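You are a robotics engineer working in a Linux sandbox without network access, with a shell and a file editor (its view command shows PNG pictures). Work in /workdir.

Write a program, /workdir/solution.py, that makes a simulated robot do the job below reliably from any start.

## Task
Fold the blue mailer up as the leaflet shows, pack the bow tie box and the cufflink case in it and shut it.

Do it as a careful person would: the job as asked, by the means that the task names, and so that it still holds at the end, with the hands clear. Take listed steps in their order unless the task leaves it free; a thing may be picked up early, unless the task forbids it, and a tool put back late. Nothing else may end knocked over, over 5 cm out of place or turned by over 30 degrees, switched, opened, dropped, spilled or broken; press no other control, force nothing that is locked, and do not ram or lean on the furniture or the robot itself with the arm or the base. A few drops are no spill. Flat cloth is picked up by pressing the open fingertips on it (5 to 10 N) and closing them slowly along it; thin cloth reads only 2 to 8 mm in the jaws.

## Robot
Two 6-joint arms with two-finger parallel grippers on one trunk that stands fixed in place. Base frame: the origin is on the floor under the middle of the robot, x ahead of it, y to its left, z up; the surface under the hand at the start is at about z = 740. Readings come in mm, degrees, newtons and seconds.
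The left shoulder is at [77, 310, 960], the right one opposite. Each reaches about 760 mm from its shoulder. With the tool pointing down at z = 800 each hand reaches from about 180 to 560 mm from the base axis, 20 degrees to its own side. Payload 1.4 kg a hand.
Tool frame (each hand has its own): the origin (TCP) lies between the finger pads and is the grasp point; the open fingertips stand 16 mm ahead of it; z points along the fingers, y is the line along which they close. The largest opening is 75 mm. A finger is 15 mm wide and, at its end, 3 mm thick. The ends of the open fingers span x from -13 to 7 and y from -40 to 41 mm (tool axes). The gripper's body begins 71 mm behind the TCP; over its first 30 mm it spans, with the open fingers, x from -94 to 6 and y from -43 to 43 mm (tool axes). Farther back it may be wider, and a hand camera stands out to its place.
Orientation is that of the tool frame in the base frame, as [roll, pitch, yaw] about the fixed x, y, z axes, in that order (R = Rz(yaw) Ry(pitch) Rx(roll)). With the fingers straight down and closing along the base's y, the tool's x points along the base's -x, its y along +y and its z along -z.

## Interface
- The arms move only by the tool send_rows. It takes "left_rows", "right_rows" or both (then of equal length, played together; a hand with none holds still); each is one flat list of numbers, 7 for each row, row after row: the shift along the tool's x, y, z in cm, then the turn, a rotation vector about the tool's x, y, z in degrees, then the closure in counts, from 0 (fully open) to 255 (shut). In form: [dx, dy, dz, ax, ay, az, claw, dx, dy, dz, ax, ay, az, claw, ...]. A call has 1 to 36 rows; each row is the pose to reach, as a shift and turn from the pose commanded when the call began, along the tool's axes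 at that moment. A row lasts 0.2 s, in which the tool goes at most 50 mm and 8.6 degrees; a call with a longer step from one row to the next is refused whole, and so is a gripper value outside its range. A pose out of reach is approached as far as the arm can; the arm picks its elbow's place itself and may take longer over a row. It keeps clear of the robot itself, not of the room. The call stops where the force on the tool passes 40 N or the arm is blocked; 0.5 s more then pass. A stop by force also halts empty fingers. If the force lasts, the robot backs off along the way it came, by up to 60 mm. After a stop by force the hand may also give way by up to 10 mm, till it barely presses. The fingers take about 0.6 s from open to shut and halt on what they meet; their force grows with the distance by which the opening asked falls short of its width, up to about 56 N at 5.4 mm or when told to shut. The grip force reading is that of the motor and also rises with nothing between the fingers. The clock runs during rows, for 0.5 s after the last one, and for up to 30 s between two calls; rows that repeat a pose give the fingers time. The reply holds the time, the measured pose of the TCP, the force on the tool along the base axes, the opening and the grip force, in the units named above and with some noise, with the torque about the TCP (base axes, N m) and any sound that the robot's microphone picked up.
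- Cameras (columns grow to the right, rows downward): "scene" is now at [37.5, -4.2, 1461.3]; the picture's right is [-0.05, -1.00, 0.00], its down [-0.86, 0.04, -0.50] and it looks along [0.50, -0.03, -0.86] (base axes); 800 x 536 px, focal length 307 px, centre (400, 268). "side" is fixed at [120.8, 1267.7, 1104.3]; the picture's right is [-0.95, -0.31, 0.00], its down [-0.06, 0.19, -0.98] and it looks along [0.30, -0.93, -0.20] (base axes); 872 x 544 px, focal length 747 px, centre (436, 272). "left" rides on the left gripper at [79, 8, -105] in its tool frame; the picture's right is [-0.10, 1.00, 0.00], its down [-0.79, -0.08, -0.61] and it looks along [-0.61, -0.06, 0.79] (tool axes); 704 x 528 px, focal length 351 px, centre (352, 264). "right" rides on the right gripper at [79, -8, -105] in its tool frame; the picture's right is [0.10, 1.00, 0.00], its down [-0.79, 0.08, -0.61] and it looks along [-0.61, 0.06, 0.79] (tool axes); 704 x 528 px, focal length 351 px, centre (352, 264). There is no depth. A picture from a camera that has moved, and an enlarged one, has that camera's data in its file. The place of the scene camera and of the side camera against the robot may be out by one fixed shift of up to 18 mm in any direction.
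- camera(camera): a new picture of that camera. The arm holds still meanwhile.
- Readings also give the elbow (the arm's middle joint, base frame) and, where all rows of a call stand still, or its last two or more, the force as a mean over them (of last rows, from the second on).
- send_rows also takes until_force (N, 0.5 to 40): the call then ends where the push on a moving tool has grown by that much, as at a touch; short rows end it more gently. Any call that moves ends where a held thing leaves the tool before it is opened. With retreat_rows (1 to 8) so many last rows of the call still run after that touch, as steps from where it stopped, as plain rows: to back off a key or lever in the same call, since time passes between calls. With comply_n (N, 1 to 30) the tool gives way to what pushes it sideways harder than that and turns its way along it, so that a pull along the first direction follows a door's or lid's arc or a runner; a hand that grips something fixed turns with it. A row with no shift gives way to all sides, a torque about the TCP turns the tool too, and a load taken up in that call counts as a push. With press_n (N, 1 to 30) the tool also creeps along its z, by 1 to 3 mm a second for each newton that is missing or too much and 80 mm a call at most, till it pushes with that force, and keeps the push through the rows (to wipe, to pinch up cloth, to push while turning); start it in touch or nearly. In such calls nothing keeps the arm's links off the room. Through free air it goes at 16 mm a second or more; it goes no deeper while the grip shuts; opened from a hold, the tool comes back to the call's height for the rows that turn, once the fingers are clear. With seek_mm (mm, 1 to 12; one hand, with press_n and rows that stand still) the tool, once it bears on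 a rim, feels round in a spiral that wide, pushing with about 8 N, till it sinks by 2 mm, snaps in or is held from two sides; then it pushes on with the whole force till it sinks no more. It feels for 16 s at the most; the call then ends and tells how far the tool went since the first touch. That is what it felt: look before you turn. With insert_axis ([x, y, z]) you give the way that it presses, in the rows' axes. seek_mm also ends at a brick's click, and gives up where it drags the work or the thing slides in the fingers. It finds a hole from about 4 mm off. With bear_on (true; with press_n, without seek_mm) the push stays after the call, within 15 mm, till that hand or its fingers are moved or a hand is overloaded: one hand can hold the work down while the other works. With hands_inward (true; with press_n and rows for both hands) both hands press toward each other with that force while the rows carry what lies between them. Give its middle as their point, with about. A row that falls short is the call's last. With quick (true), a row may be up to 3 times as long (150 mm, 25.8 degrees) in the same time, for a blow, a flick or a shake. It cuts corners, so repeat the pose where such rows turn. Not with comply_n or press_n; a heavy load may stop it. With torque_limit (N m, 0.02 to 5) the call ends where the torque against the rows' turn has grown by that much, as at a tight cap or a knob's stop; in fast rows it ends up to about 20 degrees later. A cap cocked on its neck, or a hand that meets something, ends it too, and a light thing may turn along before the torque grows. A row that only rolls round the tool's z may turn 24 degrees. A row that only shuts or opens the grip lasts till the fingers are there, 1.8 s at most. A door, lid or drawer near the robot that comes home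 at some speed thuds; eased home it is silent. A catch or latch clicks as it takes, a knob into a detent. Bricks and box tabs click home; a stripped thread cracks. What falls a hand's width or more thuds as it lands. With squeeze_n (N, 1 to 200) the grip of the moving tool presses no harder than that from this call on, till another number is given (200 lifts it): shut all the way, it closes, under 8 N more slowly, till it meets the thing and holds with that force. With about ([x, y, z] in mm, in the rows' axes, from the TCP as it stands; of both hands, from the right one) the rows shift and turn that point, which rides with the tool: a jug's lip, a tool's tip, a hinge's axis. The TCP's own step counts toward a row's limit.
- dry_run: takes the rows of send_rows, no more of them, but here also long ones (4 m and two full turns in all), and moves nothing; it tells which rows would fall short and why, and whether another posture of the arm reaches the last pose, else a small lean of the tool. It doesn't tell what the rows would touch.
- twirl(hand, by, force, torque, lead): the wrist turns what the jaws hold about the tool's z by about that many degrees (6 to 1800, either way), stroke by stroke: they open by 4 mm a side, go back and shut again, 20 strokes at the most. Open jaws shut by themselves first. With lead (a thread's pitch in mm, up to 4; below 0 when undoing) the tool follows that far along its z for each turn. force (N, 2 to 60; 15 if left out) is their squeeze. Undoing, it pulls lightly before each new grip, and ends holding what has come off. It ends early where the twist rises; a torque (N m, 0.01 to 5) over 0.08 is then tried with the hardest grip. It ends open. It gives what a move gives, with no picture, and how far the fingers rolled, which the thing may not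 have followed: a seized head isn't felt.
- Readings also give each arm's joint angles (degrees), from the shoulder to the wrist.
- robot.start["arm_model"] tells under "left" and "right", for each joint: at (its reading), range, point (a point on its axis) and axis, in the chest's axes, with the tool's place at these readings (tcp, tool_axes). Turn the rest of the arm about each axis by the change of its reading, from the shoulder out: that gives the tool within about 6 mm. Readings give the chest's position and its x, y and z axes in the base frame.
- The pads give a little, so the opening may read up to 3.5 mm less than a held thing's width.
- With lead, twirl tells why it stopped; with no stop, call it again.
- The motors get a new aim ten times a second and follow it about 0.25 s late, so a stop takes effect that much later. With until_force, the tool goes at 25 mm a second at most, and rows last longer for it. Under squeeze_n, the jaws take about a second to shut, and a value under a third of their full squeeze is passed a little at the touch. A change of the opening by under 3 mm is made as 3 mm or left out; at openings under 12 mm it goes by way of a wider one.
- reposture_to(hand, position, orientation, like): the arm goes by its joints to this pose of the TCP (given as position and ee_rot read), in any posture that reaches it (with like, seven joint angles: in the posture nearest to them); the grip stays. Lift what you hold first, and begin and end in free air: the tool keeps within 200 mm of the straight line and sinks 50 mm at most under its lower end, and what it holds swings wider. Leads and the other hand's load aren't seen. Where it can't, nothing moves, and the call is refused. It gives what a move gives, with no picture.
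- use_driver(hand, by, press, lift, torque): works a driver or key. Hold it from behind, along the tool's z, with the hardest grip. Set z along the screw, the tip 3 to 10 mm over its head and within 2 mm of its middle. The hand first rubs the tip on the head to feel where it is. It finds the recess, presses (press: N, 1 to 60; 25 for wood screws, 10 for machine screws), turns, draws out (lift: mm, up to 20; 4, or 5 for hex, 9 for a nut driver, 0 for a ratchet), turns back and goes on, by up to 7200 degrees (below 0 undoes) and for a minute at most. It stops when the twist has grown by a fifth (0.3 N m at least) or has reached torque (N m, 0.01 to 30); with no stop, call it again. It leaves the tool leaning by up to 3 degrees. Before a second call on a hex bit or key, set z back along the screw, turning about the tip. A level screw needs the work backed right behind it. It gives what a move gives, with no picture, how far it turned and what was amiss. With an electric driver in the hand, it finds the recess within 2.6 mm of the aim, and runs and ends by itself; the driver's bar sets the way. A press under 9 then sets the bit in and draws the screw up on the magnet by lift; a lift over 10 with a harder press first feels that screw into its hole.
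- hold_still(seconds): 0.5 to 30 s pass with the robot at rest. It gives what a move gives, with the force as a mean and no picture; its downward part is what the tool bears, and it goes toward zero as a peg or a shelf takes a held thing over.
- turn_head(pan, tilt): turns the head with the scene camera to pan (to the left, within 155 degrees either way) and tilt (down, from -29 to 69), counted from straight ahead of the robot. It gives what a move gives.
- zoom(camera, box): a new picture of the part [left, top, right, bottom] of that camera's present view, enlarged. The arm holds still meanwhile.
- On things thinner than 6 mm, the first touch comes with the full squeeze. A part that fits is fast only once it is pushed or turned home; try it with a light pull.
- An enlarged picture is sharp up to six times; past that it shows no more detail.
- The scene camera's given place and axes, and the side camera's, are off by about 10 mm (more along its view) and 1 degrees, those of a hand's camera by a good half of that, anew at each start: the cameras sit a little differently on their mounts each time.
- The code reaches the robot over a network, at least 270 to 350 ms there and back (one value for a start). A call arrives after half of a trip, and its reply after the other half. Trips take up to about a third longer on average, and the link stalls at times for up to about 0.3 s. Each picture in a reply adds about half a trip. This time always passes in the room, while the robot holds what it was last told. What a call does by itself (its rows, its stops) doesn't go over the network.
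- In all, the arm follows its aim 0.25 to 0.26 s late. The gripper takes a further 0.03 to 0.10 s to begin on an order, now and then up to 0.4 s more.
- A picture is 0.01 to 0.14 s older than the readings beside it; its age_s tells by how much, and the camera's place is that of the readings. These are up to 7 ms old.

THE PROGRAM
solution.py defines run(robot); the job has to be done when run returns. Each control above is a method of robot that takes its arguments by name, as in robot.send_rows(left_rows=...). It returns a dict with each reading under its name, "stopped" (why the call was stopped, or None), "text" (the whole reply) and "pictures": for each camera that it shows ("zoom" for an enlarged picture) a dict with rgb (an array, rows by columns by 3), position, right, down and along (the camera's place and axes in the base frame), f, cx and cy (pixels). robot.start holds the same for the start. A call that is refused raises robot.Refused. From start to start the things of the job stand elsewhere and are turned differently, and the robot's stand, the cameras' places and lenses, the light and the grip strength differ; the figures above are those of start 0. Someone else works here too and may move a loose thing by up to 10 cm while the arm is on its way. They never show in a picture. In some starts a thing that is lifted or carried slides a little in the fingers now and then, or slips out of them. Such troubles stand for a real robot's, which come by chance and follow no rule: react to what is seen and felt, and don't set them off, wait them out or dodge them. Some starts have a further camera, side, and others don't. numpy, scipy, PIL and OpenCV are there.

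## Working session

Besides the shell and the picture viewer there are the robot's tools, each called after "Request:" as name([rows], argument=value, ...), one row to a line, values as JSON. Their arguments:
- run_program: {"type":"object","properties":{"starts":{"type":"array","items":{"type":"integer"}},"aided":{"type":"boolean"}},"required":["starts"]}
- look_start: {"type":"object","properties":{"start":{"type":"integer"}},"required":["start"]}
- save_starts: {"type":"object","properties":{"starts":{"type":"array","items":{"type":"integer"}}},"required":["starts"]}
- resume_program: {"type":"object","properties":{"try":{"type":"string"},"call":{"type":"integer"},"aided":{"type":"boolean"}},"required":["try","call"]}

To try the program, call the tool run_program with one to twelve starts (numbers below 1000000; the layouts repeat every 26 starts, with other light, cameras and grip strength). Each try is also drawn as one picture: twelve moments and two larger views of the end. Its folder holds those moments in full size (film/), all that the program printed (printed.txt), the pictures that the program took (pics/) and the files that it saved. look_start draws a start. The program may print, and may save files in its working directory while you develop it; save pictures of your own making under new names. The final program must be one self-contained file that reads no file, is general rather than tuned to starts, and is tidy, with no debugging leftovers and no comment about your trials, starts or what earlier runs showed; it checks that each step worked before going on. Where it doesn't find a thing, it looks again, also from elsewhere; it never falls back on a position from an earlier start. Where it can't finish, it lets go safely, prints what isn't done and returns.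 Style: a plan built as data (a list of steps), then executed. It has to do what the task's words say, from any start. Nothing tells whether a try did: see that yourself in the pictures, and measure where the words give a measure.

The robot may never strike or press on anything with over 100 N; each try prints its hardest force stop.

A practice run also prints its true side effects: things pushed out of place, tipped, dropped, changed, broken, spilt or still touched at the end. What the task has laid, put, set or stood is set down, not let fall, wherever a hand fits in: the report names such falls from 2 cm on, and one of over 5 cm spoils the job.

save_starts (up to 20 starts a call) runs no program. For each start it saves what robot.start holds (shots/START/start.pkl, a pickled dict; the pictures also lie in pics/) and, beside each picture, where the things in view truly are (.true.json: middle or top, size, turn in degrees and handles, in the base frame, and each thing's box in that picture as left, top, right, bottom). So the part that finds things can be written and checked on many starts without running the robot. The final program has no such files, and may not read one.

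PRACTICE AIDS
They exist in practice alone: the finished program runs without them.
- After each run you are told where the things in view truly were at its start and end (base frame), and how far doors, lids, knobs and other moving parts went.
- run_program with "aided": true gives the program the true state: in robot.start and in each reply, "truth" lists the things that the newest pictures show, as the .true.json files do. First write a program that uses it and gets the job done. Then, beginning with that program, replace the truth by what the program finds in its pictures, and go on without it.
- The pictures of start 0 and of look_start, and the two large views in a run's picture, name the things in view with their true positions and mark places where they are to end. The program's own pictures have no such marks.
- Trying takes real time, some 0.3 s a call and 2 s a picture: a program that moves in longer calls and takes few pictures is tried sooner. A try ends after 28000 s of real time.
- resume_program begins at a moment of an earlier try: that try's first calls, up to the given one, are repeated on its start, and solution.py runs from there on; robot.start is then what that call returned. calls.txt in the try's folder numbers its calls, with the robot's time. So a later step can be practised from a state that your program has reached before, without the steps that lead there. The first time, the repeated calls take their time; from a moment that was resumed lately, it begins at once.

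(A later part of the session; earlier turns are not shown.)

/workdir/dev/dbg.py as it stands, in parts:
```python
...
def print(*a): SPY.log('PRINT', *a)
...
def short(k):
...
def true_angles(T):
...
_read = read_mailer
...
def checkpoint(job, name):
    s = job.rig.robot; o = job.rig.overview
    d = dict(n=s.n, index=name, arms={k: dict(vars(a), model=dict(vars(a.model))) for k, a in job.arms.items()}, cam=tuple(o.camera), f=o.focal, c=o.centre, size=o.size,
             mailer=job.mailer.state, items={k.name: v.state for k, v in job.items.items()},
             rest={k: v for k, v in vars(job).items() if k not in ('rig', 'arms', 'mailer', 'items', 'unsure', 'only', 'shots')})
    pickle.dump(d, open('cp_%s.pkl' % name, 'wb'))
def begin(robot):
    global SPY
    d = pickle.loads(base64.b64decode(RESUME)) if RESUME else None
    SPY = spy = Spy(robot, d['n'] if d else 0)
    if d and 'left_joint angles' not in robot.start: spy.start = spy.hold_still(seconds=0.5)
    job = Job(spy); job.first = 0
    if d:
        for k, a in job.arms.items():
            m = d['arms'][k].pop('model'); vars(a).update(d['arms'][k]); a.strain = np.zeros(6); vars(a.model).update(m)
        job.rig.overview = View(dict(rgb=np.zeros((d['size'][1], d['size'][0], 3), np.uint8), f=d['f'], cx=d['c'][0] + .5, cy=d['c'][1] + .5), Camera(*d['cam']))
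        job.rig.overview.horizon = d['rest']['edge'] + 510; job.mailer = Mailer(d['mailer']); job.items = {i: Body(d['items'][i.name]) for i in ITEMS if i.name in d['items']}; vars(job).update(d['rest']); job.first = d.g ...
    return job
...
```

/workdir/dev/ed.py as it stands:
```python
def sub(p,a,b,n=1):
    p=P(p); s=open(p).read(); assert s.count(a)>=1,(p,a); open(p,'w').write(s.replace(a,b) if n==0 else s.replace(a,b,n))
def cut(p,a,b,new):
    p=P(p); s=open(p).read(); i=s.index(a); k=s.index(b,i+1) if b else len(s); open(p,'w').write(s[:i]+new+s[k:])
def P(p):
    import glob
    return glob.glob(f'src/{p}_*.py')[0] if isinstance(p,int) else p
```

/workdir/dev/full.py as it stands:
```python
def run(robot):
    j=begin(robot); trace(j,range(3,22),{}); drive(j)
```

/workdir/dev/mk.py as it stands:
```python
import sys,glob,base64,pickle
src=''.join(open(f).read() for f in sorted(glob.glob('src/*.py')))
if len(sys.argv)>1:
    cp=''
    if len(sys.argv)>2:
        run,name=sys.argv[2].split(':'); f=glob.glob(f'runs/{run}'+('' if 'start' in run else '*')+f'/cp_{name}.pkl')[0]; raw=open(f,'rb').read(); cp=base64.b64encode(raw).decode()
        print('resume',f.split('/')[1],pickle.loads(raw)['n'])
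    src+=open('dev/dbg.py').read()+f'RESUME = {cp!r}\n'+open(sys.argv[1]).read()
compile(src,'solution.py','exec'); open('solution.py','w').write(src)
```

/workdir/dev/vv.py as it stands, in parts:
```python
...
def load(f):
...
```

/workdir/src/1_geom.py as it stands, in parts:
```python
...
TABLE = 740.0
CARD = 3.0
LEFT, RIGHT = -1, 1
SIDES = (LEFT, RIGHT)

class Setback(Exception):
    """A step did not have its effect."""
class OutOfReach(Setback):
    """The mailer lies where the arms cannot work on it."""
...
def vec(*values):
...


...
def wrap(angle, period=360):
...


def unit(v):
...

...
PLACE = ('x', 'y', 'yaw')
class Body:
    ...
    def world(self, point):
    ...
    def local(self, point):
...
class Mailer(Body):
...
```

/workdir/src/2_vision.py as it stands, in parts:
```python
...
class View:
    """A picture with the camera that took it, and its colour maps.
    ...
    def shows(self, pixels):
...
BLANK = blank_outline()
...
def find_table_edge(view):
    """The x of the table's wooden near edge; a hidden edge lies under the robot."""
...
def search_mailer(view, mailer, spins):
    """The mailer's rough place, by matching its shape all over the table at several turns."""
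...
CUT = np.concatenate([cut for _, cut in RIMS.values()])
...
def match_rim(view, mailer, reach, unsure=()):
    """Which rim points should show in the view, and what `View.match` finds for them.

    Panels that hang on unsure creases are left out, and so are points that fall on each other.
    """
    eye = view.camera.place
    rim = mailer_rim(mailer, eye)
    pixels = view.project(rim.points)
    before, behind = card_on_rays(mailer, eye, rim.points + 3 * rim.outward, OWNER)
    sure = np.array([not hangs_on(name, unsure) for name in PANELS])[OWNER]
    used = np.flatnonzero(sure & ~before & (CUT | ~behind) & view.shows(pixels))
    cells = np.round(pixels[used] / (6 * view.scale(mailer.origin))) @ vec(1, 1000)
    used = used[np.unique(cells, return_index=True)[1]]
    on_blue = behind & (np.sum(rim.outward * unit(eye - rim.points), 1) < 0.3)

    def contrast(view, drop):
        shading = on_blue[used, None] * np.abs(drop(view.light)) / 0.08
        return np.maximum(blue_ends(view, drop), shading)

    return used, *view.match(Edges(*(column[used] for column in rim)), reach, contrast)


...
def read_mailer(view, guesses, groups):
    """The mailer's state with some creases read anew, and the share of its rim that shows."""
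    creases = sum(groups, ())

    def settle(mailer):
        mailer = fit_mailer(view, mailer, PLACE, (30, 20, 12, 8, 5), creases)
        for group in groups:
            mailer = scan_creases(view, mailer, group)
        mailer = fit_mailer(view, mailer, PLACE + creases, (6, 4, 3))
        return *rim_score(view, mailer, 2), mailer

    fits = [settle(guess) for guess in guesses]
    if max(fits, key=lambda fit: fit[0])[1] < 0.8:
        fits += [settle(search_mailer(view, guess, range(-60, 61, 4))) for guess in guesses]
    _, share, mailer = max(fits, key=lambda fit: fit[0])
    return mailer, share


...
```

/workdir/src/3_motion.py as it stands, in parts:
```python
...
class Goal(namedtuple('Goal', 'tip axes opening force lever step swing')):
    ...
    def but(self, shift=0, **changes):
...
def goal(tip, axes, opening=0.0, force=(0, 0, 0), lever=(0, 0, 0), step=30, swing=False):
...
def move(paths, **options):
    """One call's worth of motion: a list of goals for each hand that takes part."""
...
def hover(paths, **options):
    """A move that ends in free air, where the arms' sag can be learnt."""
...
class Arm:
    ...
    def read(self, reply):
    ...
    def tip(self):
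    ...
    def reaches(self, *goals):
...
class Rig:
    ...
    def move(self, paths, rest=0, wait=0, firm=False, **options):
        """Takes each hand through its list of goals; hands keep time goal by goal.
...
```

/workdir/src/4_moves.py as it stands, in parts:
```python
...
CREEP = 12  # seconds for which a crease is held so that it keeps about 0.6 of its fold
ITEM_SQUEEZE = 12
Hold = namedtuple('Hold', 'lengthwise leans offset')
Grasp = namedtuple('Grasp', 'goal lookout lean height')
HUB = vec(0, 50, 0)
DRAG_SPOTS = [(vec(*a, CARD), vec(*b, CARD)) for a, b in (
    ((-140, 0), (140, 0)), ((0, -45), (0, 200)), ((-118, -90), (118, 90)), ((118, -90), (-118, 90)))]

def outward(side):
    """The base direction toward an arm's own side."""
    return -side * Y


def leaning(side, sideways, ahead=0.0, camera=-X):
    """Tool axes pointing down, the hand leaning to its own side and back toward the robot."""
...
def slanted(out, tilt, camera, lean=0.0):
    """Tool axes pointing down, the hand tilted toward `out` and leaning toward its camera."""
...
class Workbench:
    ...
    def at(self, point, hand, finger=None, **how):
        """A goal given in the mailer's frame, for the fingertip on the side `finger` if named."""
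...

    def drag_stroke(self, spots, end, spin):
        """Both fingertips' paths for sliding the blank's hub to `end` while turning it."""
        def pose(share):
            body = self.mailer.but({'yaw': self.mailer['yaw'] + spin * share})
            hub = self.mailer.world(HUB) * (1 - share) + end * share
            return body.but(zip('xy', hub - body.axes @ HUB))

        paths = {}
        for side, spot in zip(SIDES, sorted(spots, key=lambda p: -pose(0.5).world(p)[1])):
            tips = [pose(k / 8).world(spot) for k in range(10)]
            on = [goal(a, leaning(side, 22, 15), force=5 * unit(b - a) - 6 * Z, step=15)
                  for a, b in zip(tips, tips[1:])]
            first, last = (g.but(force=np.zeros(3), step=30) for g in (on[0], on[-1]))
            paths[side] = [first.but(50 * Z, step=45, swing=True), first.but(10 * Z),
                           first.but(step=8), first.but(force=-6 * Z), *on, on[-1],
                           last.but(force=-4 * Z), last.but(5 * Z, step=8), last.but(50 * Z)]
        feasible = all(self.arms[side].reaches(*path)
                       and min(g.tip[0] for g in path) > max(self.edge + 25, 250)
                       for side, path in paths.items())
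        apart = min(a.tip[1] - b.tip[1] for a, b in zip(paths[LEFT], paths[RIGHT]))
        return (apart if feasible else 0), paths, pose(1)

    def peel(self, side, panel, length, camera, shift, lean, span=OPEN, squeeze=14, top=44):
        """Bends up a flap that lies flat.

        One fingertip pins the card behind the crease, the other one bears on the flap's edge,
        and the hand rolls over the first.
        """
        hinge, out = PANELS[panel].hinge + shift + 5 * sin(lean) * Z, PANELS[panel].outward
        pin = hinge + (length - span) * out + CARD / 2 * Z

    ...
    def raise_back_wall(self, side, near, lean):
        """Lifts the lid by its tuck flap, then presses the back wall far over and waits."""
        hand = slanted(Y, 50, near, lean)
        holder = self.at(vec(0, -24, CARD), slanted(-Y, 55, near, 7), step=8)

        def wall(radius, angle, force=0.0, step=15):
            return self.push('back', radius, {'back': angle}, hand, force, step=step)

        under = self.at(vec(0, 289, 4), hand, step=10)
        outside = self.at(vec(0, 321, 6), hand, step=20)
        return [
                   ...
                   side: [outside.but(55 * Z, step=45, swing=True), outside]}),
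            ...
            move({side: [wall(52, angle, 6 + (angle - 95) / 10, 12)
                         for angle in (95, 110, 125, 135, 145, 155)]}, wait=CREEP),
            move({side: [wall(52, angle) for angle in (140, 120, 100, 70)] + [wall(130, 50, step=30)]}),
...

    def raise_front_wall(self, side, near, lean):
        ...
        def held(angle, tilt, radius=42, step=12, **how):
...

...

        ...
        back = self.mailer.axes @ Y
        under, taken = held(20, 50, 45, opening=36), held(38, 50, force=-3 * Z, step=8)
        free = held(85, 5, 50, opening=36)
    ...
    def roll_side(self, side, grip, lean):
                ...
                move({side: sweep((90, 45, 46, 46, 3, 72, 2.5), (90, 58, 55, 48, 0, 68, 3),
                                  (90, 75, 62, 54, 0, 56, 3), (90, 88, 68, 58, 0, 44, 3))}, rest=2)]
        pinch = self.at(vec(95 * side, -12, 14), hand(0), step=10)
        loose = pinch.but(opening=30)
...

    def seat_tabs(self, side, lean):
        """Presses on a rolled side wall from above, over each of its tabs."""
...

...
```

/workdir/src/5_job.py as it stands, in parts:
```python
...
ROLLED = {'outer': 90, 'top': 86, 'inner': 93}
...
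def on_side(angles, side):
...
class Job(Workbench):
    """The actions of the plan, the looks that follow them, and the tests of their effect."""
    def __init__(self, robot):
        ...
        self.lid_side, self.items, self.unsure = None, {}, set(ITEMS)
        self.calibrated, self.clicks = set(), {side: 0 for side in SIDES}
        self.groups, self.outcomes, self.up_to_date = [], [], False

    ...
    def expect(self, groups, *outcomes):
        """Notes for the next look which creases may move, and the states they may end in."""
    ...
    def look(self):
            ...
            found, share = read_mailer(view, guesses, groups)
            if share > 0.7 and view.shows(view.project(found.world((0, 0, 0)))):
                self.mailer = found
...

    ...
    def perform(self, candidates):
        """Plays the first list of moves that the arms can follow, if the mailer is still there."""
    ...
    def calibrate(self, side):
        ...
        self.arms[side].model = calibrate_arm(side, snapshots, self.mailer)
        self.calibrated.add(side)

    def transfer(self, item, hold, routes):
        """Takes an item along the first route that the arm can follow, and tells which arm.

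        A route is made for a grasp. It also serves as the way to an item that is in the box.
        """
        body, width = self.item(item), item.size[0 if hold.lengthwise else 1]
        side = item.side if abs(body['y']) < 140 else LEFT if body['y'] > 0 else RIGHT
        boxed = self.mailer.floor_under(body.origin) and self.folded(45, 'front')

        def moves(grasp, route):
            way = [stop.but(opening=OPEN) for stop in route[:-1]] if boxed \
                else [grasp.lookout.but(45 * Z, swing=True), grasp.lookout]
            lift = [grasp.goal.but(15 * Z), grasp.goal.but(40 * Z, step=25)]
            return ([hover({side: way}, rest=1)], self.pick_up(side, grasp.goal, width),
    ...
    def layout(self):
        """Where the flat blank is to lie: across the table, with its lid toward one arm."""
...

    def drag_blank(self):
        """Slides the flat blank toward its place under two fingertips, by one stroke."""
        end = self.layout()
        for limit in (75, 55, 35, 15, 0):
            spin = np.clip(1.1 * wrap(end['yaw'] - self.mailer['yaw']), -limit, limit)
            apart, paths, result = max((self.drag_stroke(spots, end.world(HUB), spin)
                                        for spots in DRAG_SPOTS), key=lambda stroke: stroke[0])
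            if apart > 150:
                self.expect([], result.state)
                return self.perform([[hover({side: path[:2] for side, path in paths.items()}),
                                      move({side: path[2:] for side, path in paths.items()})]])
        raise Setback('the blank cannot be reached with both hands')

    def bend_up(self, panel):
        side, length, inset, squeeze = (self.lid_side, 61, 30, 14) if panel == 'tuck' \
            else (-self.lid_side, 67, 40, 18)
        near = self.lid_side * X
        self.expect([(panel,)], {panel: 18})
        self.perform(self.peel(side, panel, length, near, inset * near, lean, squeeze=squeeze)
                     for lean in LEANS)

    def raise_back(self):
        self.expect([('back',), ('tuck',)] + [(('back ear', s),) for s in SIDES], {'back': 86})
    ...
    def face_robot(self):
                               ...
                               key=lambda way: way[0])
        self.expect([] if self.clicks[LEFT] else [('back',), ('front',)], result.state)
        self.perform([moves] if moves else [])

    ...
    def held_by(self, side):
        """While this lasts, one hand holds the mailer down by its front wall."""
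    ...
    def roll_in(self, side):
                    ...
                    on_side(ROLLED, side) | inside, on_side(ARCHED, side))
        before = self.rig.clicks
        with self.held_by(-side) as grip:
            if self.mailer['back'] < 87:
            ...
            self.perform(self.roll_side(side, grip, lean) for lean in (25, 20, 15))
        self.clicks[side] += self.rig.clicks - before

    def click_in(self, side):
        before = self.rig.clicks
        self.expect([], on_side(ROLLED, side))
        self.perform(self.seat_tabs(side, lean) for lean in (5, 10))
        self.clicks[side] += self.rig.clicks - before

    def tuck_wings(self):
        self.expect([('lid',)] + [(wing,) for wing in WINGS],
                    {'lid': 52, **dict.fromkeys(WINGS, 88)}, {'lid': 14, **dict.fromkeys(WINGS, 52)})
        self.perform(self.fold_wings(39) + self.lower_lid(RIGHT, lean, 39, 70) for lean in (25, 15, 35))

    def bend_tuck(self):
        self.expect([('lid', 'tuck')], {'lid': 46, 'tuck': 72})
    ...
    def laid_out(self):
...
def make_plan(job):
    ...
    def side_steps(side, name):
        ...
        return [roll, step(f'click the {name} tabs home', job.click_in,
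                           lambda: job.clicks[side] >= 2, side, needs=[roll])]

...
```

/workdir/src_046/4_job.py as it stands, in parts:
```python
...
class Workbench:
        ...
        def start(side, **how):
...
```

```bash
cd /workdir && cat dev/vv.py dev/fake.py | head -80; ls runs/055_start3/*.pkl | xargs -n1 basename | tr '\n' ' '; python3 - <<'E'
import json,glob
for s in range(26):
    T={t['name']:t for t in json.load(open(glob.glob(f'shots/{s}/**/*scene*.true.json',recursive=True)[0]))} if False else None
import os
print(os.listdir('shots/0'), os.listdir('shots/0/pics') if os.path.isdir('shots/0/pics') else '')
E
```

```text
"""vv.py RUN n [n ...]: re-read saved mailer views with the current code and draw them"""
import sys,glob,pickle,time
G={}; exec(''.join(open(f).read() for f in sorted(glob.glob('src/*.py')))+open('dev/dbg.py').read(),G); globals().update(G)
def load(f):
    d=pickle.load(open(f,'rb')); return d,View(dict(rgb=cv2.imdecode(d['png'],1),f=d['f'],cx=d['cx'],cy=d['cy']),Camera(*d['cam']),d.get('horizon',np.inf))
def bright(v): return np.ascontiguousarray(((v.rgb[:,:,::-1]/255.)**0.7*255).astype(np.uint8))
def draw(v,m):
    im=bright(v); used,found,n,ok=match_rim(v,m,2); px=v.project(mailer_rim(m,v.camera.place).points[used])
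    for p,o in zip(px,ok): cv2.circle(im,tuple(int(round(c)) for c in p),1,(0,255,0) if o else (0,0,255),-1)
    return im
def montage(ims,w=700):
    ims=[cv2.resize(i,(w,w*2//3),interpolation=cv2.INTER_AREA) for i in ims]; c=1 if len(ims)==1 else 2 if len(ims)<5 else 3; ims+=[0*ims[0]]*(-len(ims)%c)
    cv2.imwrite('view/s.png',np.vstack([np.hstack(ims[i:i+c]) for i in range(0,len(ims),c)]))
if sys.argv[0].endswith('vv.py'):
    ims=[]
    for a in sys.argv[1:]:
        run,n=a.split(':')
        d,v=load(glob.glob(f'runs/{run}'+('' if 'start' in run else '*')+f'/view_{int(n):03d}.pkl')[0])
        if d['kind']=='mailer':
            t=time.time(); m,share=_read(v,[Mailer(g) for g in d['guesses']],d['groups']); A=true_angles(d['truth'])
            sys.stdout.write('%s %.1fs %.2f %s %s\n'%(a,time.time()-t,share,vec(*(m[k] for k in PLACE)),' '.join('%s=%.0f/%.0f'%(short(k),m[k],x) for k,x in A.items() if abs(x)>2 or abs(m[k])>2)))
            ims.append(draw(v,m))
        else:
            it=[i for i in ITEMS if i.name==d['item']][0]; b,share=_fit_item(v,it,d['near'],Mailer(d['mailer'])); im=bright(v)
            if b:
                cv2.polylines(im,[np.round(v.project(b.world(np.pad(footprint(it),((0,0),(0,1)),constant_values=it.size[2]+Mailer(d['mailer']).floor_under(b.origin))))).astype(np.int32)],True,(0,255,0),1)
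                sys.stdout.write('%s %.2f %s\n'%(a,share,vec(*(b[k] for k in PLACE))))
            ims.append(im)
    montage(ims,800 if len(ims)<5 else 560)
"""offline reach check: python3 dev/fake.py  (runs solution.py's run() with an ideal arm; env POSE=x,y,yaw overrides)"""
import sys,os,pickle,traceback,numpy as np
G={}; exec(compile(open('solution.py').read(),'solution.py','exec'),G)
class Fake:
    class Refused(Exception): pass
    def __init__(s):
        s.start=pickle.load(open('shots/4/start.pkl','rb')); s.t=0
    def __getattr__(s,n):
        def call(**k):
            rows=k.get('left_rows') or k.get('right_rows') or []; s.t+=len(rows)/7*.2+.85
            return dict(s.start,stopped=None,text='',clock=s.t)
        return call
def read(self,reply):
    for a in self.arms.values(): a.joints=a.aim.copy(); a.width=a.opening
    return reply
G['Rig'].read=read
G['see']=G['snap']=lambda *a,**k:None; G['checkpoint']=lambda *a:None
worst={}
sol=G['Arm'].solve
def solve(self,tip,axes):
    j=self.model.joints(tip,axes)
    if j is None:
        fr=[f for f in traceback.extract_stack() if f.filename=='solution.py' and f.name not in('move','hover','rows_needed','between','<genexpr>','<listcomp>')]
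        lo,hi=G['JOINT_MIN'].copy(),G['JOINT_MAX'].copy(); G['JOINT_MIN'][:]=-999; G['JOINT_MAX'][:]=999
        j=self.model.joints(tip,axes); G['JOINT_MIN'][:]=lo; G['JOINT_MAX'][:]=hi
        key=(fr[-1].name,fr[-1].lineno,self.name)
        if key not in worst: worst[key]=1; print('UNREACHABLE',key,tip.round(),axes[:,2].round(2),None if j is None else j.round())
        return self.aim if j is None else j
    return j
G['Arm'].solve=solve
pl=G['play']
def play(job,tag,cands,snaps={}):
    cands=list(cands); ok=[int(job.rig.can_play(m)) for m in cands]
    if not all(ok): print('  ',tag,ok)
    if not any(ok):
        for k,m in enumerate(cands[0]):
            for s,p in m.paths.items():
                for i,g in enumerate(p):
                    if not G['clears_stand'](g): print('     stand',k,s,i,g.tip.round())
    pl(job,tag,cands,snaps)
G['play']=play
beg=G['begin']
for pose in sys.argv[1:] or ['']:
    def begin(r,c):
        j=beg(r,c)
        if pose: j.mailer=j.mailer.but(zip(G['PLACE'],map(float,pose.split(','))))
        if pose and abs(abs(j.mailer['yaw'])-180)<30: j.lid_side=1
        j.see=lambda *a,**k:j.mailer
        return j
    G['begin']=begin; worst.clear(); r=Fake(); os.chdir('/tmp'); G['run'](r); os.chdir('/workdir'); print(pose,'ok, sim time %.0f'%r.t)
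cp_12.pkl cp_14.pkl view_157.pkl view_181.pkl view_189.pkl view_197.pkl view_205.pkl view_213.pkl ['start.pkl', 'pics'] ['000_scene.png', '000_left.json', '000_left.png', '000_side.true.json', '000_scene.json', '000_scene.true.json', '000_right.true.json', '000_right.png', '000_left.true.json', '000_side.json', '000_right.json', '000_side.png']
```

```bash
cd /workdir && cp -r src src_059 && cat > /tmp/e1.py <<'E'
exec(open('dev/ed.py').read())
cut(4,"DRAG_SPOTS = [","\n\ndef outward",'''DRAG_SPOTS = [vec(0, -95, CARD), vec(0, 270, CARD)] + [
    vec(side * u, v, CARD) for side in SIDES
    for u, v in ((120, -90), (135, 0), (205, 0), (120, 90), (112, 190))]
''')
cut(4,"    def drag_stroke(self","    def peel(",'''    def drag_path(self, side, tips):
        """The goals of a fingertip that presses on the blank along a track, if the arm can."""
        if min(tip[0] for tip in tips) < max(self.edge + 20, 240):
            return None
        for sideways, ahead, camera in ((22, 15, -X), (15, 32, -X), (22, 5, outward(side) - X / 2),
                                        (35, 0, outward(side))):
            hand = leaning(side, sideways, ahead, camera)
            path = [goal(b, hand, force=4 * unit(b - a) - 8 * Z, step=15)
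                    for a, b in zip(tips[:1] + tips, tips)]
            if self.arms[side].reaches(*path, path[0].but(50 * Z), path[-1].but(50 * Z)):
                return path

    def drag_strokes(self, poses):
        """The ways of sliding the blank through these poses under two fingertips, best first."""
        def each(goals, kind=move, **options):
            return kind({side: goals(path) for side, path in zip(SIDES, pair)}, **options)

        def idle(at, height, step):
            return at.but(height * Z, force=np.zeros(3), step=step)

        def width(paths):
            left, right = (np.array([g.tip for g in path]) for path in paths)
            apart = np.min(left[:, 1] - right[:, 1])
            return min(apart, 250) + np.linalg.norm(left[0] - right[0]) if apart > 150 else 0

        paths = [filter(None, [self.drag_path(side, [pose.world(spot) for pose in poses])
                               for spot in DRAG_SPOTS]) for side in SIDES]
        for pair in sorted(filter(width, itertools.product(*paths)), key=width, reverse=True):
            yield [each(lambda p: [idle(p[0], 50, 45).but(swing=True), idle(p[0], 10, 30)], hover),
                   each(lambda p: [idle(p[0], 0, 8), *p], firm=True),
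                   each(lambda p: p[-1:], firm=True, rest=1),
                   each(lambda p: [idle(p[-1], 0, 8), idle(p[-1], 5, 8), idle(p[-1], 50, 30)])]

''')
cut(5,"    def drag_blank(self)","    def bend_up(",'''    def drag_blank(self):
        """Slides the flat blank toward its place, as far as one stroke can take it."""
        def pose(shift, spin):
            body = self.mailer.but({'yaw': self.mailer['yaw'] + spin})
            return body.but(zip('xy', self.mailer.world(HUB) + shift - body.axes @ HUB))

        def farthest(body):
            return body.world(BLANK.points)[:, 0].max()

        end, shares = self.layout(), (1, 0.6, 0.3, 0)
        way, angle = end.world(HUB) - self.mailer.world(HUB), wrap(end['yaw'] - self.mailer['yaw'])
        strokes = [(way * a, np.clip(angle, -75, 75) * b) for a in shares for b in shares if a or b]
        strokes.sort(key=lambda s: np.hypot(np.linalg.norm(way - s[0]), 2.6 * (angle - s[1])))
        for shift, spin in strokes:
            poses = [pose(shift * k / 8, spin * k / 8) for k in range(9)]
            if max(map(farthest, poses)) < max(farthest(self.mailer) + 5, self.edge + 525):
                with contextlib.suppress(OutOfReach):
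                    self.expect([], poses[-1].state)
                    return self.perform(self.drag_strokes(poses))
        raise Setback('the blank cannot be reached with both hands')

''')
# re-anchor
sub(5,"""        self.calibrated.add(side)
""","""        self.calibrated.add(side)
        if len(self.calibrated) == len(SIDES):
            self.anchor()

    def anchor(self):
        \"\"\"Shifts the scene camera's frame, in which the arms were checked, onto the robot's own.\"\"\"
        drift = np.mean([arm.model.shift for arm in self.arms.values()], 0) * vec(1, 1, 0)
        for arm in self.arms.values():
            arm.model.shift = arm.model.shift - drift
        view = self.rig.overview
        view.camera = view.camera._replace(place=view.camera.place - drift)
        view.horizon -= drift[0]
        self.edge -= drift[0]
        self.mailer = self.mailer.but(zip('xy', self.mailer.origin - drift))
""")
# front wall approach a little higher
sub(4,"under, taken = held(20, 50, 45, opening=36)","under, taken = held(24, 50, 45, opening=36, step=8)")
# back wall harder
sub(4,"for angle in (95, 110, 125, 135, 145, 155)]}, wait=CREEP),","for angle in (95, 110, 125, 135, 145, 155)] + [wall(52, 157, 16, 12)]},\n                 wait=1.5 * CREEP),")
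# side roll tail
cut(4,"        pinch = self.at(vec(95 * side, -12, 14), hand(0), step=10)","    def seat_tabs(",'''        return rolling + self.stroke_side(side, lean, PINCHES[0])[1:]

    def stroke_side(self, side, lean, opening):
        """Closes the fingers lightly on a rolled side wall and strokes its tabs down into the slots."""
        away = self.mailer.axes @ (side * X)
        pinch = self.at(vec(95 * side, -12, 23), slanted(side * X, 0, -Y, lean), opening=opening, step=10)
        loose, low = pinch.but(-9 * away, opening=30), pinch.but(-10 * Z, force=-4 * Z, step=3)
        return [hover({side: [loose.but(130 * Z, step=45, swing=True), loose.but(65 * Z, step=30)]}),
                move({side: [loose, pinch.but(-5 * away, opening=20), pinch.but(opening=15)]}, rest=1),
                move({side: [pinch]}, rest=5),
                move({side: [low]}, rest=4),
                move({side: [low.but(opening=30, force=np.zeros(3))] * 3
                      + [pinch.but(62 * Z, opening=30, step=30), pinch.but(90 * Z + 40 * away, opening=30, step=30)]})]

''')
sub(4,"(90, 75, 62, 54, 0, 56, 3), (90, 88, 68, 58, 0, 44, 3))}, rest=2)]","(90, 75, 62, 54, 0, 56, 3), (90, 88, 68, 58, 0, 44, 3))},\n                     wait=CREEP / 2)]")
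sub(4,"ITEM_SQUEEZE = 12\n","ITEM_SQUEEZE = 12\nPINCHES = (9.4, 9.0, 9.8, 8.6)  # openings that bring a rolled side wall's tabs over their slots\n")
cut(5,"    def click_in(self","    def tuck_wings(",'''    def click_in(self, side):
        """Presses a side wall's tabs home; if that has failed before, strokes them down first."""
        self.expect([], on_side(ROLLED, side))
        failures = self.presses[side]
        self.presses[side] += 1
        if failures:
            with self.held_by(-side):
                self.perform(self.stroke_side(side, lean, PINCHES[failures % len(PINCHES)])
                             for lean in (25, 20, 15))
        self.perform(self.seat_tabs(side, lean) for lean in (5, 10))

''')
sub(5,"""        before = self.rig.clicks
        with self.held_by(-side) as grip:""","""        with self.held_by(-side) as grip:""")
sub(5,"        self.clicks[side] += self.rig.clicks - before\n","")
sub(5,"self.calibrated, self.clicks = set(), {side: 0 for side in SIDES}","self.calibrated, self.presses = set(), dict.fromkeys(SIDES, 0)")
sub(5,"self.expect([] if self.clicks[LEFT] else","self.expect([] if self.rig.clicks else")
sub(5,"lambda: job.clicks[side] >= 2, side","lambda: job.rig.clicks >= 2 * (1 + SIDES.index(side)), side")
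# vision
sub(2,"""        fits += [settle(search_mailer(view, guess, range(-60, 61, 4))) for guess in guesses]""","""        for guess in guesses:
            with contextlib.suppress(Setback):
                fits.append(settle(search_mailer(view, guess, range(-60, 61, 4))))""")
sub('dev/dbg.py',"d = dict(n=s.n, index=name,","d = dict(n=s.n, index=name, clicks=job.rig.clicks,")
sub('dev/dbg.py',"job.first = d.get('index', 0)","job.first = d.get('index', 0); job.rig.clicks = d.get('clicks', 0)")
E
python3 /tmp/e1.py && cat > dev/off.py <<'E'
"""offline helpers: a Job with ideal arms"""
import sys,glob,pickle,json,time
G={}; exec(''.join(open(f).read() for f in sorted(glob.glob('src/*.py'))),G); globals().update(G)
np.set_printoptions(precision=1, suppress=True, linewidth=200)
class Fake:
    class Refused(Exception): pass
    def __init__(s,n): s.start=pickle.load(open(f'shots/{n}/start.pkl','rb'))
def truth(n): return {t['name']:t for t in json.load(open(f'shots/{n}/pics/000_scene.true.json'))}
def job(n):
    j=Job(Fake(n)); T=truth(n); m=T['blue mailer']; j.mailer=Mailer(dict(x=m['centre'][0],y=m['centre'][1],yaw=m['yaw']))
    j.edge=find_table_edge(View(j.rig.robot.start['pictures']['scene'])); j.lid_side=LEFT if abs(wrap(m['yaw']))<90 else RIGHT
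    return j
E
python3 - <<'E'
import json
d=json.load(open('/workdir/shots/0/pics/000_scene.true.json')); print(type(d), str(d)[:700])
E
```

```text
<class 'dict'> {'time_s': 0.0, 'things': [{'name': 'blue mailer', 'centre': [479.0, -92.0, 741.0], 'size': [196.0, 118.0, 3.0], 'yaw': -23.0, 'tilt': 0, 'foot_top_z': [740.0, 743.0], 'box': [393, 227, 457, 299]}, {'name': 'bow tie box', 'centre': [473.0, 455.0, 749.0], 'size': [110.0, 50.0, 19.0], 'yaw': -57.0, 'tilt': 0, 'foot_top_z': [740.0, 759.0], 'box': [191, 252, 243, 289]}, {'name': 'blue mailer inside', 'top': [481.0, -89.0, 743.0], 'size': [152.0, 91.0], 'yaw': -23.0}, {'name': 'cufflink case', 'centre': [477.0, -418.0, 751.0], 'size': [66.0, 46.0, 22.0], 'yaw': -136.0, 'tilt': 0, 'foot_top_z': [740.0, 762.0], 'box': [534, 245, 563, 259]}, {'name': 'blue mailer left front ear', 'centre': [332.0, -
```

```bash
cd /workdir && sed -i "s/true.json'))}/true.json'))['things']}/" dev/off.py && cat > /tmp/d.py <<'E'
exec(open('dev/off.py').read())
for n in range(26):
    j=job(n); out=[]; t=time.time()
    def perform(c):
        m=next(filter(j.rig.can_play,c),None)
        if m is None: raise OutOfReach('x')
        sp=[j.mailer.local(m[1].paths[s][0].tip)[:2].round().astype(int).tolist() for s in SIDES]
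        j.mailer=j.outcomes[0]; out.append('%s->%s'%(sp,vec(*(j.mailer[k] for k in PLACE)).round()))
    j.perform=perform; s0=vec(*(j.mailer[k] for k in PLACE))
    try:
        while not j.laid_out() and len(out)<8: j.drag_blank()
    except Setback as e: out.append(str(e))
    print(n,j.edge,s0,'%.1fs'%(time.time()-t),' '.join(out).replace(', ',',').replace('.','').replace('  ',' '))
E
python3 /tmp/d.py
```

```text
0 292.0 [479. -92. -23.] 0.0s [[0,270],[120,-90]]->[ 400 -100  0]
1 210.0 [ 417. -130.  -12.] 0.0s [[0,270],[120,-90]]->[ 400 -100  0]
2 328.0 [474. 107. -57.] 0.1s [[-112,190],[205,0]]->[394 -96 -23] [[0,270],[120,-90]]->[ 413 -100  0]
3 306.0 [ 467.  150. -163.] 0.0s [[-120,-90],[0,270]]->[ 400 100 -180]
4 298.0 [447.   2.  38.] 0.0s [[112,190],[0,-95]]->[ 400 -100  0]
5 224.0 [ 369.  -16. -108.] 0.1s [[-120,-90],[112,190]]->[ 400 100 -180]
6 272.0 [479.  24. -60.] 0.1s [[-112,190],[205,0]]->[380 -96 -24] [[0,270],[120,-90]]->[ 400 -100  0]
7 200.0 [ 426.  -64. -128.] 0.0s [[-120,-90],[0,270]]->[ 400 100 -180]
8 310.0 [475. -46. -26.] 0.0s [[0,270],[120,-90]]->[ 400 -100  0]
9 190.0 [349.  -9. -67.] 0.0s [[0,270],[120,-90]]->[ 400 -100  0]
10 336.0 [552.  69.  31.] 0.0s [[0,270],[0,-95]]->[ 421 -100  0]
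11 150.0 [404.  32. 125.] 0.0s [[120,-90],[-112,190]]->[400 100 180]
12 150.0 [329.  11. -82.] 0.1s [[-112,190],[120,-90]]->[ 394 -100  -7] [[0,270],[-120,-90]]->[ 400 -100  0]
13 254.0 [399.  20. -76.] 0.0s [[-112,190],[120,-90]]->[ 399 -100  -1]
14 150.0 [386.   7. -48.] 0.0s [[0,270],[120,-90]]->[ 400 -100  0]
15 312.0 [508. -26.  46.] 0.0s [[112,190],[0,-95]]->[ 400 -100  0]
16 208.0 [372. -27. -83.] 0.1s [[-112,190],[120,-90]]->[ 393 -100  -8] [[0,270],[-120,-90]]->[ 400 -100  0]
17 150.0 [364. -75. -26.] 0.0s [[0,270],[120,-90]]->[ 400 -100  0]
18 150.0 [365. -35. -70.] 0.0s [[0,270],[120,-90]]->[ 400 -100  0]
19 328.0 [511. 108. 140.] 0.0s [[0,-95],[-112,190]]->[413 100 180]
20 192.0 [404.  44. -89.] 0.1s [[-112,190],[205,0]]->[388 -99 -14] [[0,270],[-120,-90]]->[ 400 -100  0]
21 202.0 [406.  62. -25.] 0.0s [[0,270],[-120,-90]]->[ 400 -100  0]
22 252.0 [433. -52. -89.] 0.1s [[-120,90],[120,-90]]->[388 -99 -14] [[0,270],[120,-90]]->[ 400 -100  0]
23 250.0 [ 512.  134. -164.] 0.0s [[-120,-90],[0,270]]->[ 400 100 -180]
24 150.0 [423.  53. -34.] 0.0s [[0,270],[120,-90]]->[ 400 -100  0]
25 234.0 [506.  49.   2.] 0.1s [[0,270],[-120,-90]]->[ 400 -100  0]
```

```bash
cd /workdir && cat > dev/rv.py <<'E'
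"""rv.py RUN [limit]: re-read all saved mailer views; list those with a share under the limit or a wrong angle"""
import sys,glob,re
from multiprocessing import Pool
argv=sys.argv; sys.argv=['x']; exec(open('dev/vv.py').read())
def one(f):
    d,v=load(f)
    if d['kind']!='mailer': return
    t=time.process_time(); m,share=_read(v,[Mailer(g) for g in d['guesses']],d['groups']); A=true_angles(d['truth']); keys=sum(d['groups'],())
    bad=[k for k in keys if k in A and abs(m[k]-A[k])>6]
    return share,bad,'%s:%s %.1fs %.2f %s %s'%(f.split('/')[1],f[-7:-4],time.process_time()-t,share,vec(*(m[k] for k in PLACE)),' '.join('%s=%.0f/%.0f'%(short(k),m[k],A[k]) for k in keys if k in A))
fs=sorted(glob.glob(f'runs/{argv[1]}*/view_*.pkl')); lim=float(argv[2]) if len(argv)>2 else .8
with Pool(2) as p: R=[r for r in p.map(one,fs) if r]
for share,bad,t in R:
    if share<lim or bad: sys.stdout.write(t+(' BAD' if bad else '')+'\n')
sys.stdout.write('%d views, share percentiles %s\n'%(len(R),100*np.percentile([r[0] for r in R],[0,5,25,50])))
E
export OMP_NUM_THREADS=1; time python3 dev/rv.py 052 0.8
```

```text
052_start0:102 4.0s 0.80 [ 405.9 -100.1   -6.8] B=86/86 T=16/17 lbe=-12/-12
052_start0:112 4.8s 0.68 [406.1 -93.8  -6.9] B=79/80 F=82/82 lfe=-2/-1 rfe=-1/-1
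052_start0:177 3.1s 0.93 [431.2  -5.4 -90.5] lo=52/50 lt=56/43 li=43/62 BAD
052_start0:194 3.3s 0.92 [430.9  -5.1 -89.9] lo=52/51 lt=57/43 li=43/61 BAD
052_start0:211 3.3s 0.89 [429.3  -5.8 -89.1] lo=53/51 lt=12/42 li=89/61 BAD
052_start0:228 3.2s 0.89 [428.4  -6.2 -88.5] lo=54/51 lt=12/42 li=90/61 BAD
052_start3:124 4.7s 0.78 [ 409.1   64.1 -180.2] B=86/86 F=77/76 lfe=-3/-1 rfe=-1/-1
052_start3:189 3.2s 0.93 [431.   -5.3 -90. ] lo=48/50 lt=61/39 li=40/61 BAD
052_start3:206 3.1s 0.90 [430.8  -5.1 -89. ] lo=52/50 lt=53/39 li=40/61 BAD
052_start3:223 3.3s 0.87 [429.3  -7.7 -86.8] lo=52/50 lt=53/39 li=39/60 BAD
052_start3:240 3.3s 0.88 [429.8  -9.3 -85.4] lo=49/50 lt=57/38 li=41/60 BAD
052_start5:111 0.6s 0.87 [ 397.8   97.  -173.3] F=1/8 BAD
052_start5:148 4.4s 0.79 [ 398.7   94.7 -174.4] B=91/91 F=15/16 lfe=-1/0 rfe=-3/0
052_start5:158 4.5s 0.68 [ 397.8   88.4 -175. ] B=79/80 F=83/82 lfe=-1/-1 rfe=-0/-1
052_start5:159 4.4s 0.69 [ 397.7   88.4 -175. ] B=79/80 F=83/82 lfe=-2/-1 rfe=-1/-1
052_start5:160 4.6s 0.68 [ 398.1   88.4 -175. ] B=79/80 F=83/82 lfe=-2/-1 rfe=-0/-1
052_start5:225 3.1s 0.94 [428.5  -5.1 -90.8] lo=89/90 lt=86/77 li=92/102 BAD
052_start5:261 3.0s 0.88 [425.6   0.6 -91.1] ro=90/90 rt=86/78 ri=93/101 BAD
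104 views, share percentiles [68.3 79.4 89.1 94. ]
real	1m20.789s
user	2m6.332s
sys	0m0.693s
```

```bash
cd /workdir && python3 dev/vv.py 052_start0:112 052_start5:158 052_start5:111 052_start3:124
```

```text
052_start0:112 5.0s 0.68 [406.1 -93.8  -6.9] F=82/82 T=16/17 B=79/80 lbe=-12/-12
052_start5:158 5.0s 0.68 [ 397.8   88.4 -175. ] F=83/82 T=16/16 B=79/80 rbe=-25/-24
052_start5:111 0.6s 0.87 [ 397.8   97.  -173.3] F=1/8
052_start3:124 4.7s 0.78 [ 409.1   64.1 -180.2] F=77/76 lfe=-3/-1 T=17/17 rbe=-13/-12 B=86/86
```

View /workdir/view/s.png

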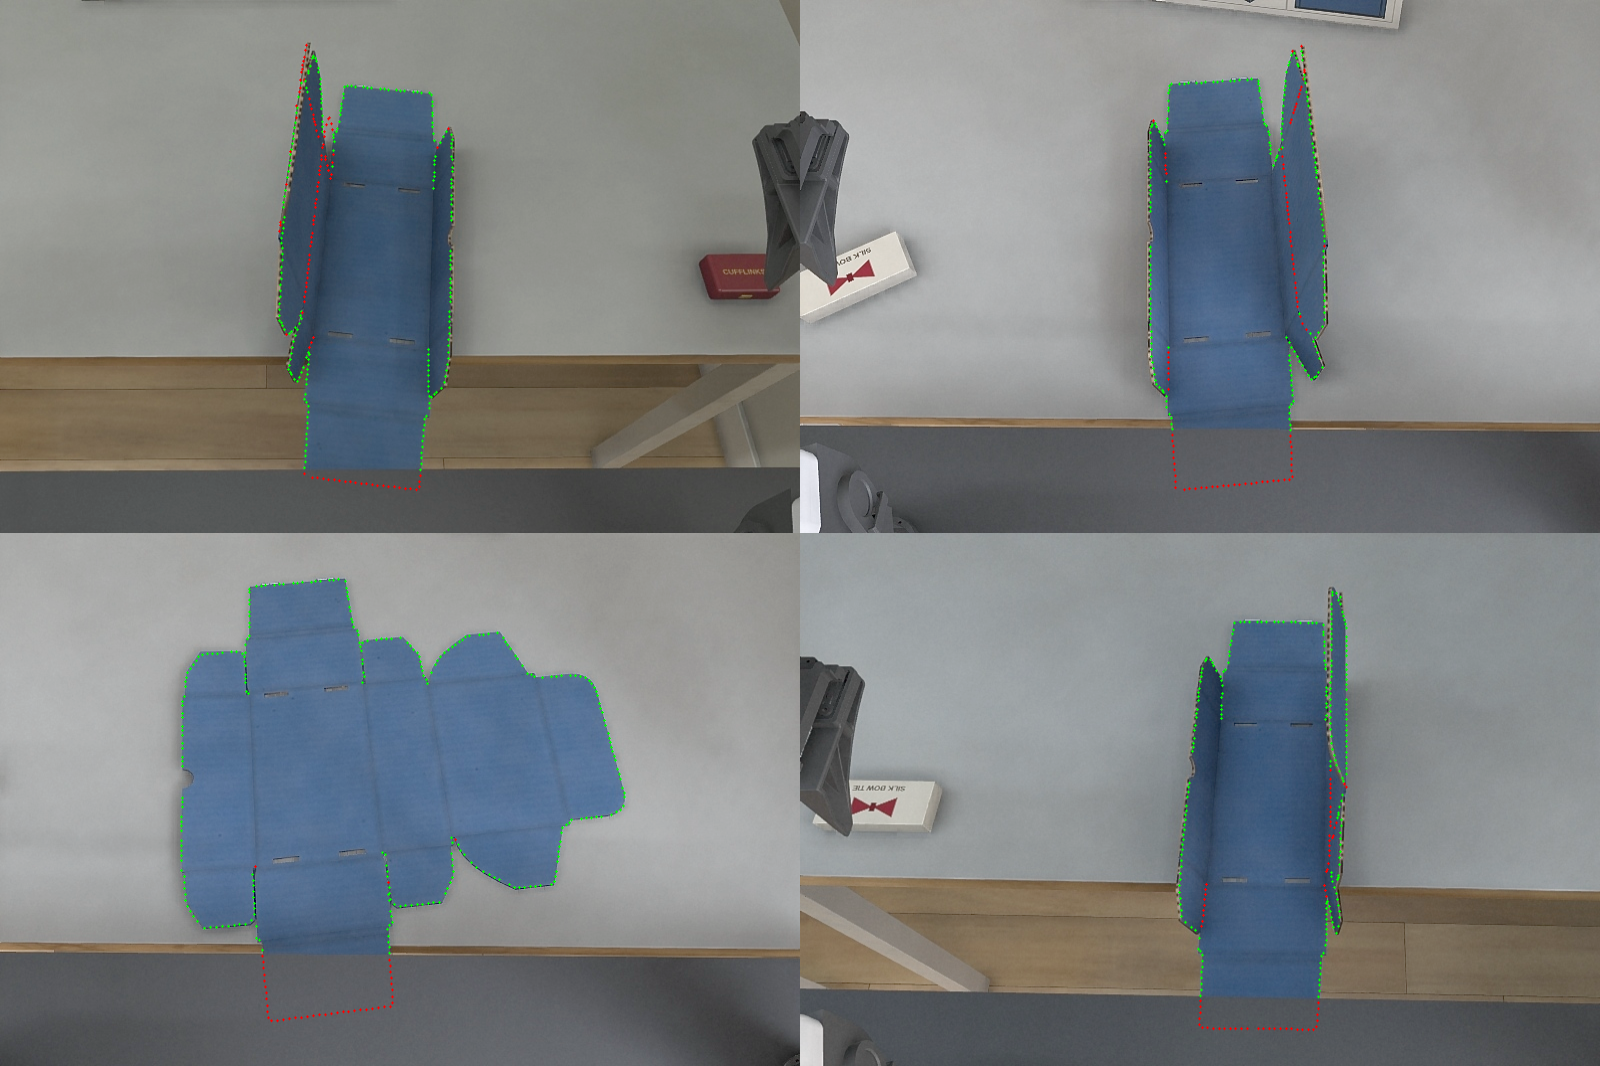

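```bash
cd /workdir && python3 - <<'E'
exec(open('dev/ed.py').read())
sub(2,"    used = np.flatnonzero(sure & ~before & (CUT | ~behind) & view.shows(pixels))","    shown = view.shows(pixels) & ~before & (rim.points[:, 0] > STAND)\n    used = np.flatnonzero(sure & shown & (CUT | ~behind))")
sub(1,"CARD = 3.0\n","CARD = 3.0\nSTAND = 200.0  # the robot's own stand hides the table up to this x\n")
sub(5,"if share > 0.7 and view.shows","if share > 0.62 and view.shows")
E
python3 dev/mk.py dev/full.py
```

```text
(no output)
```

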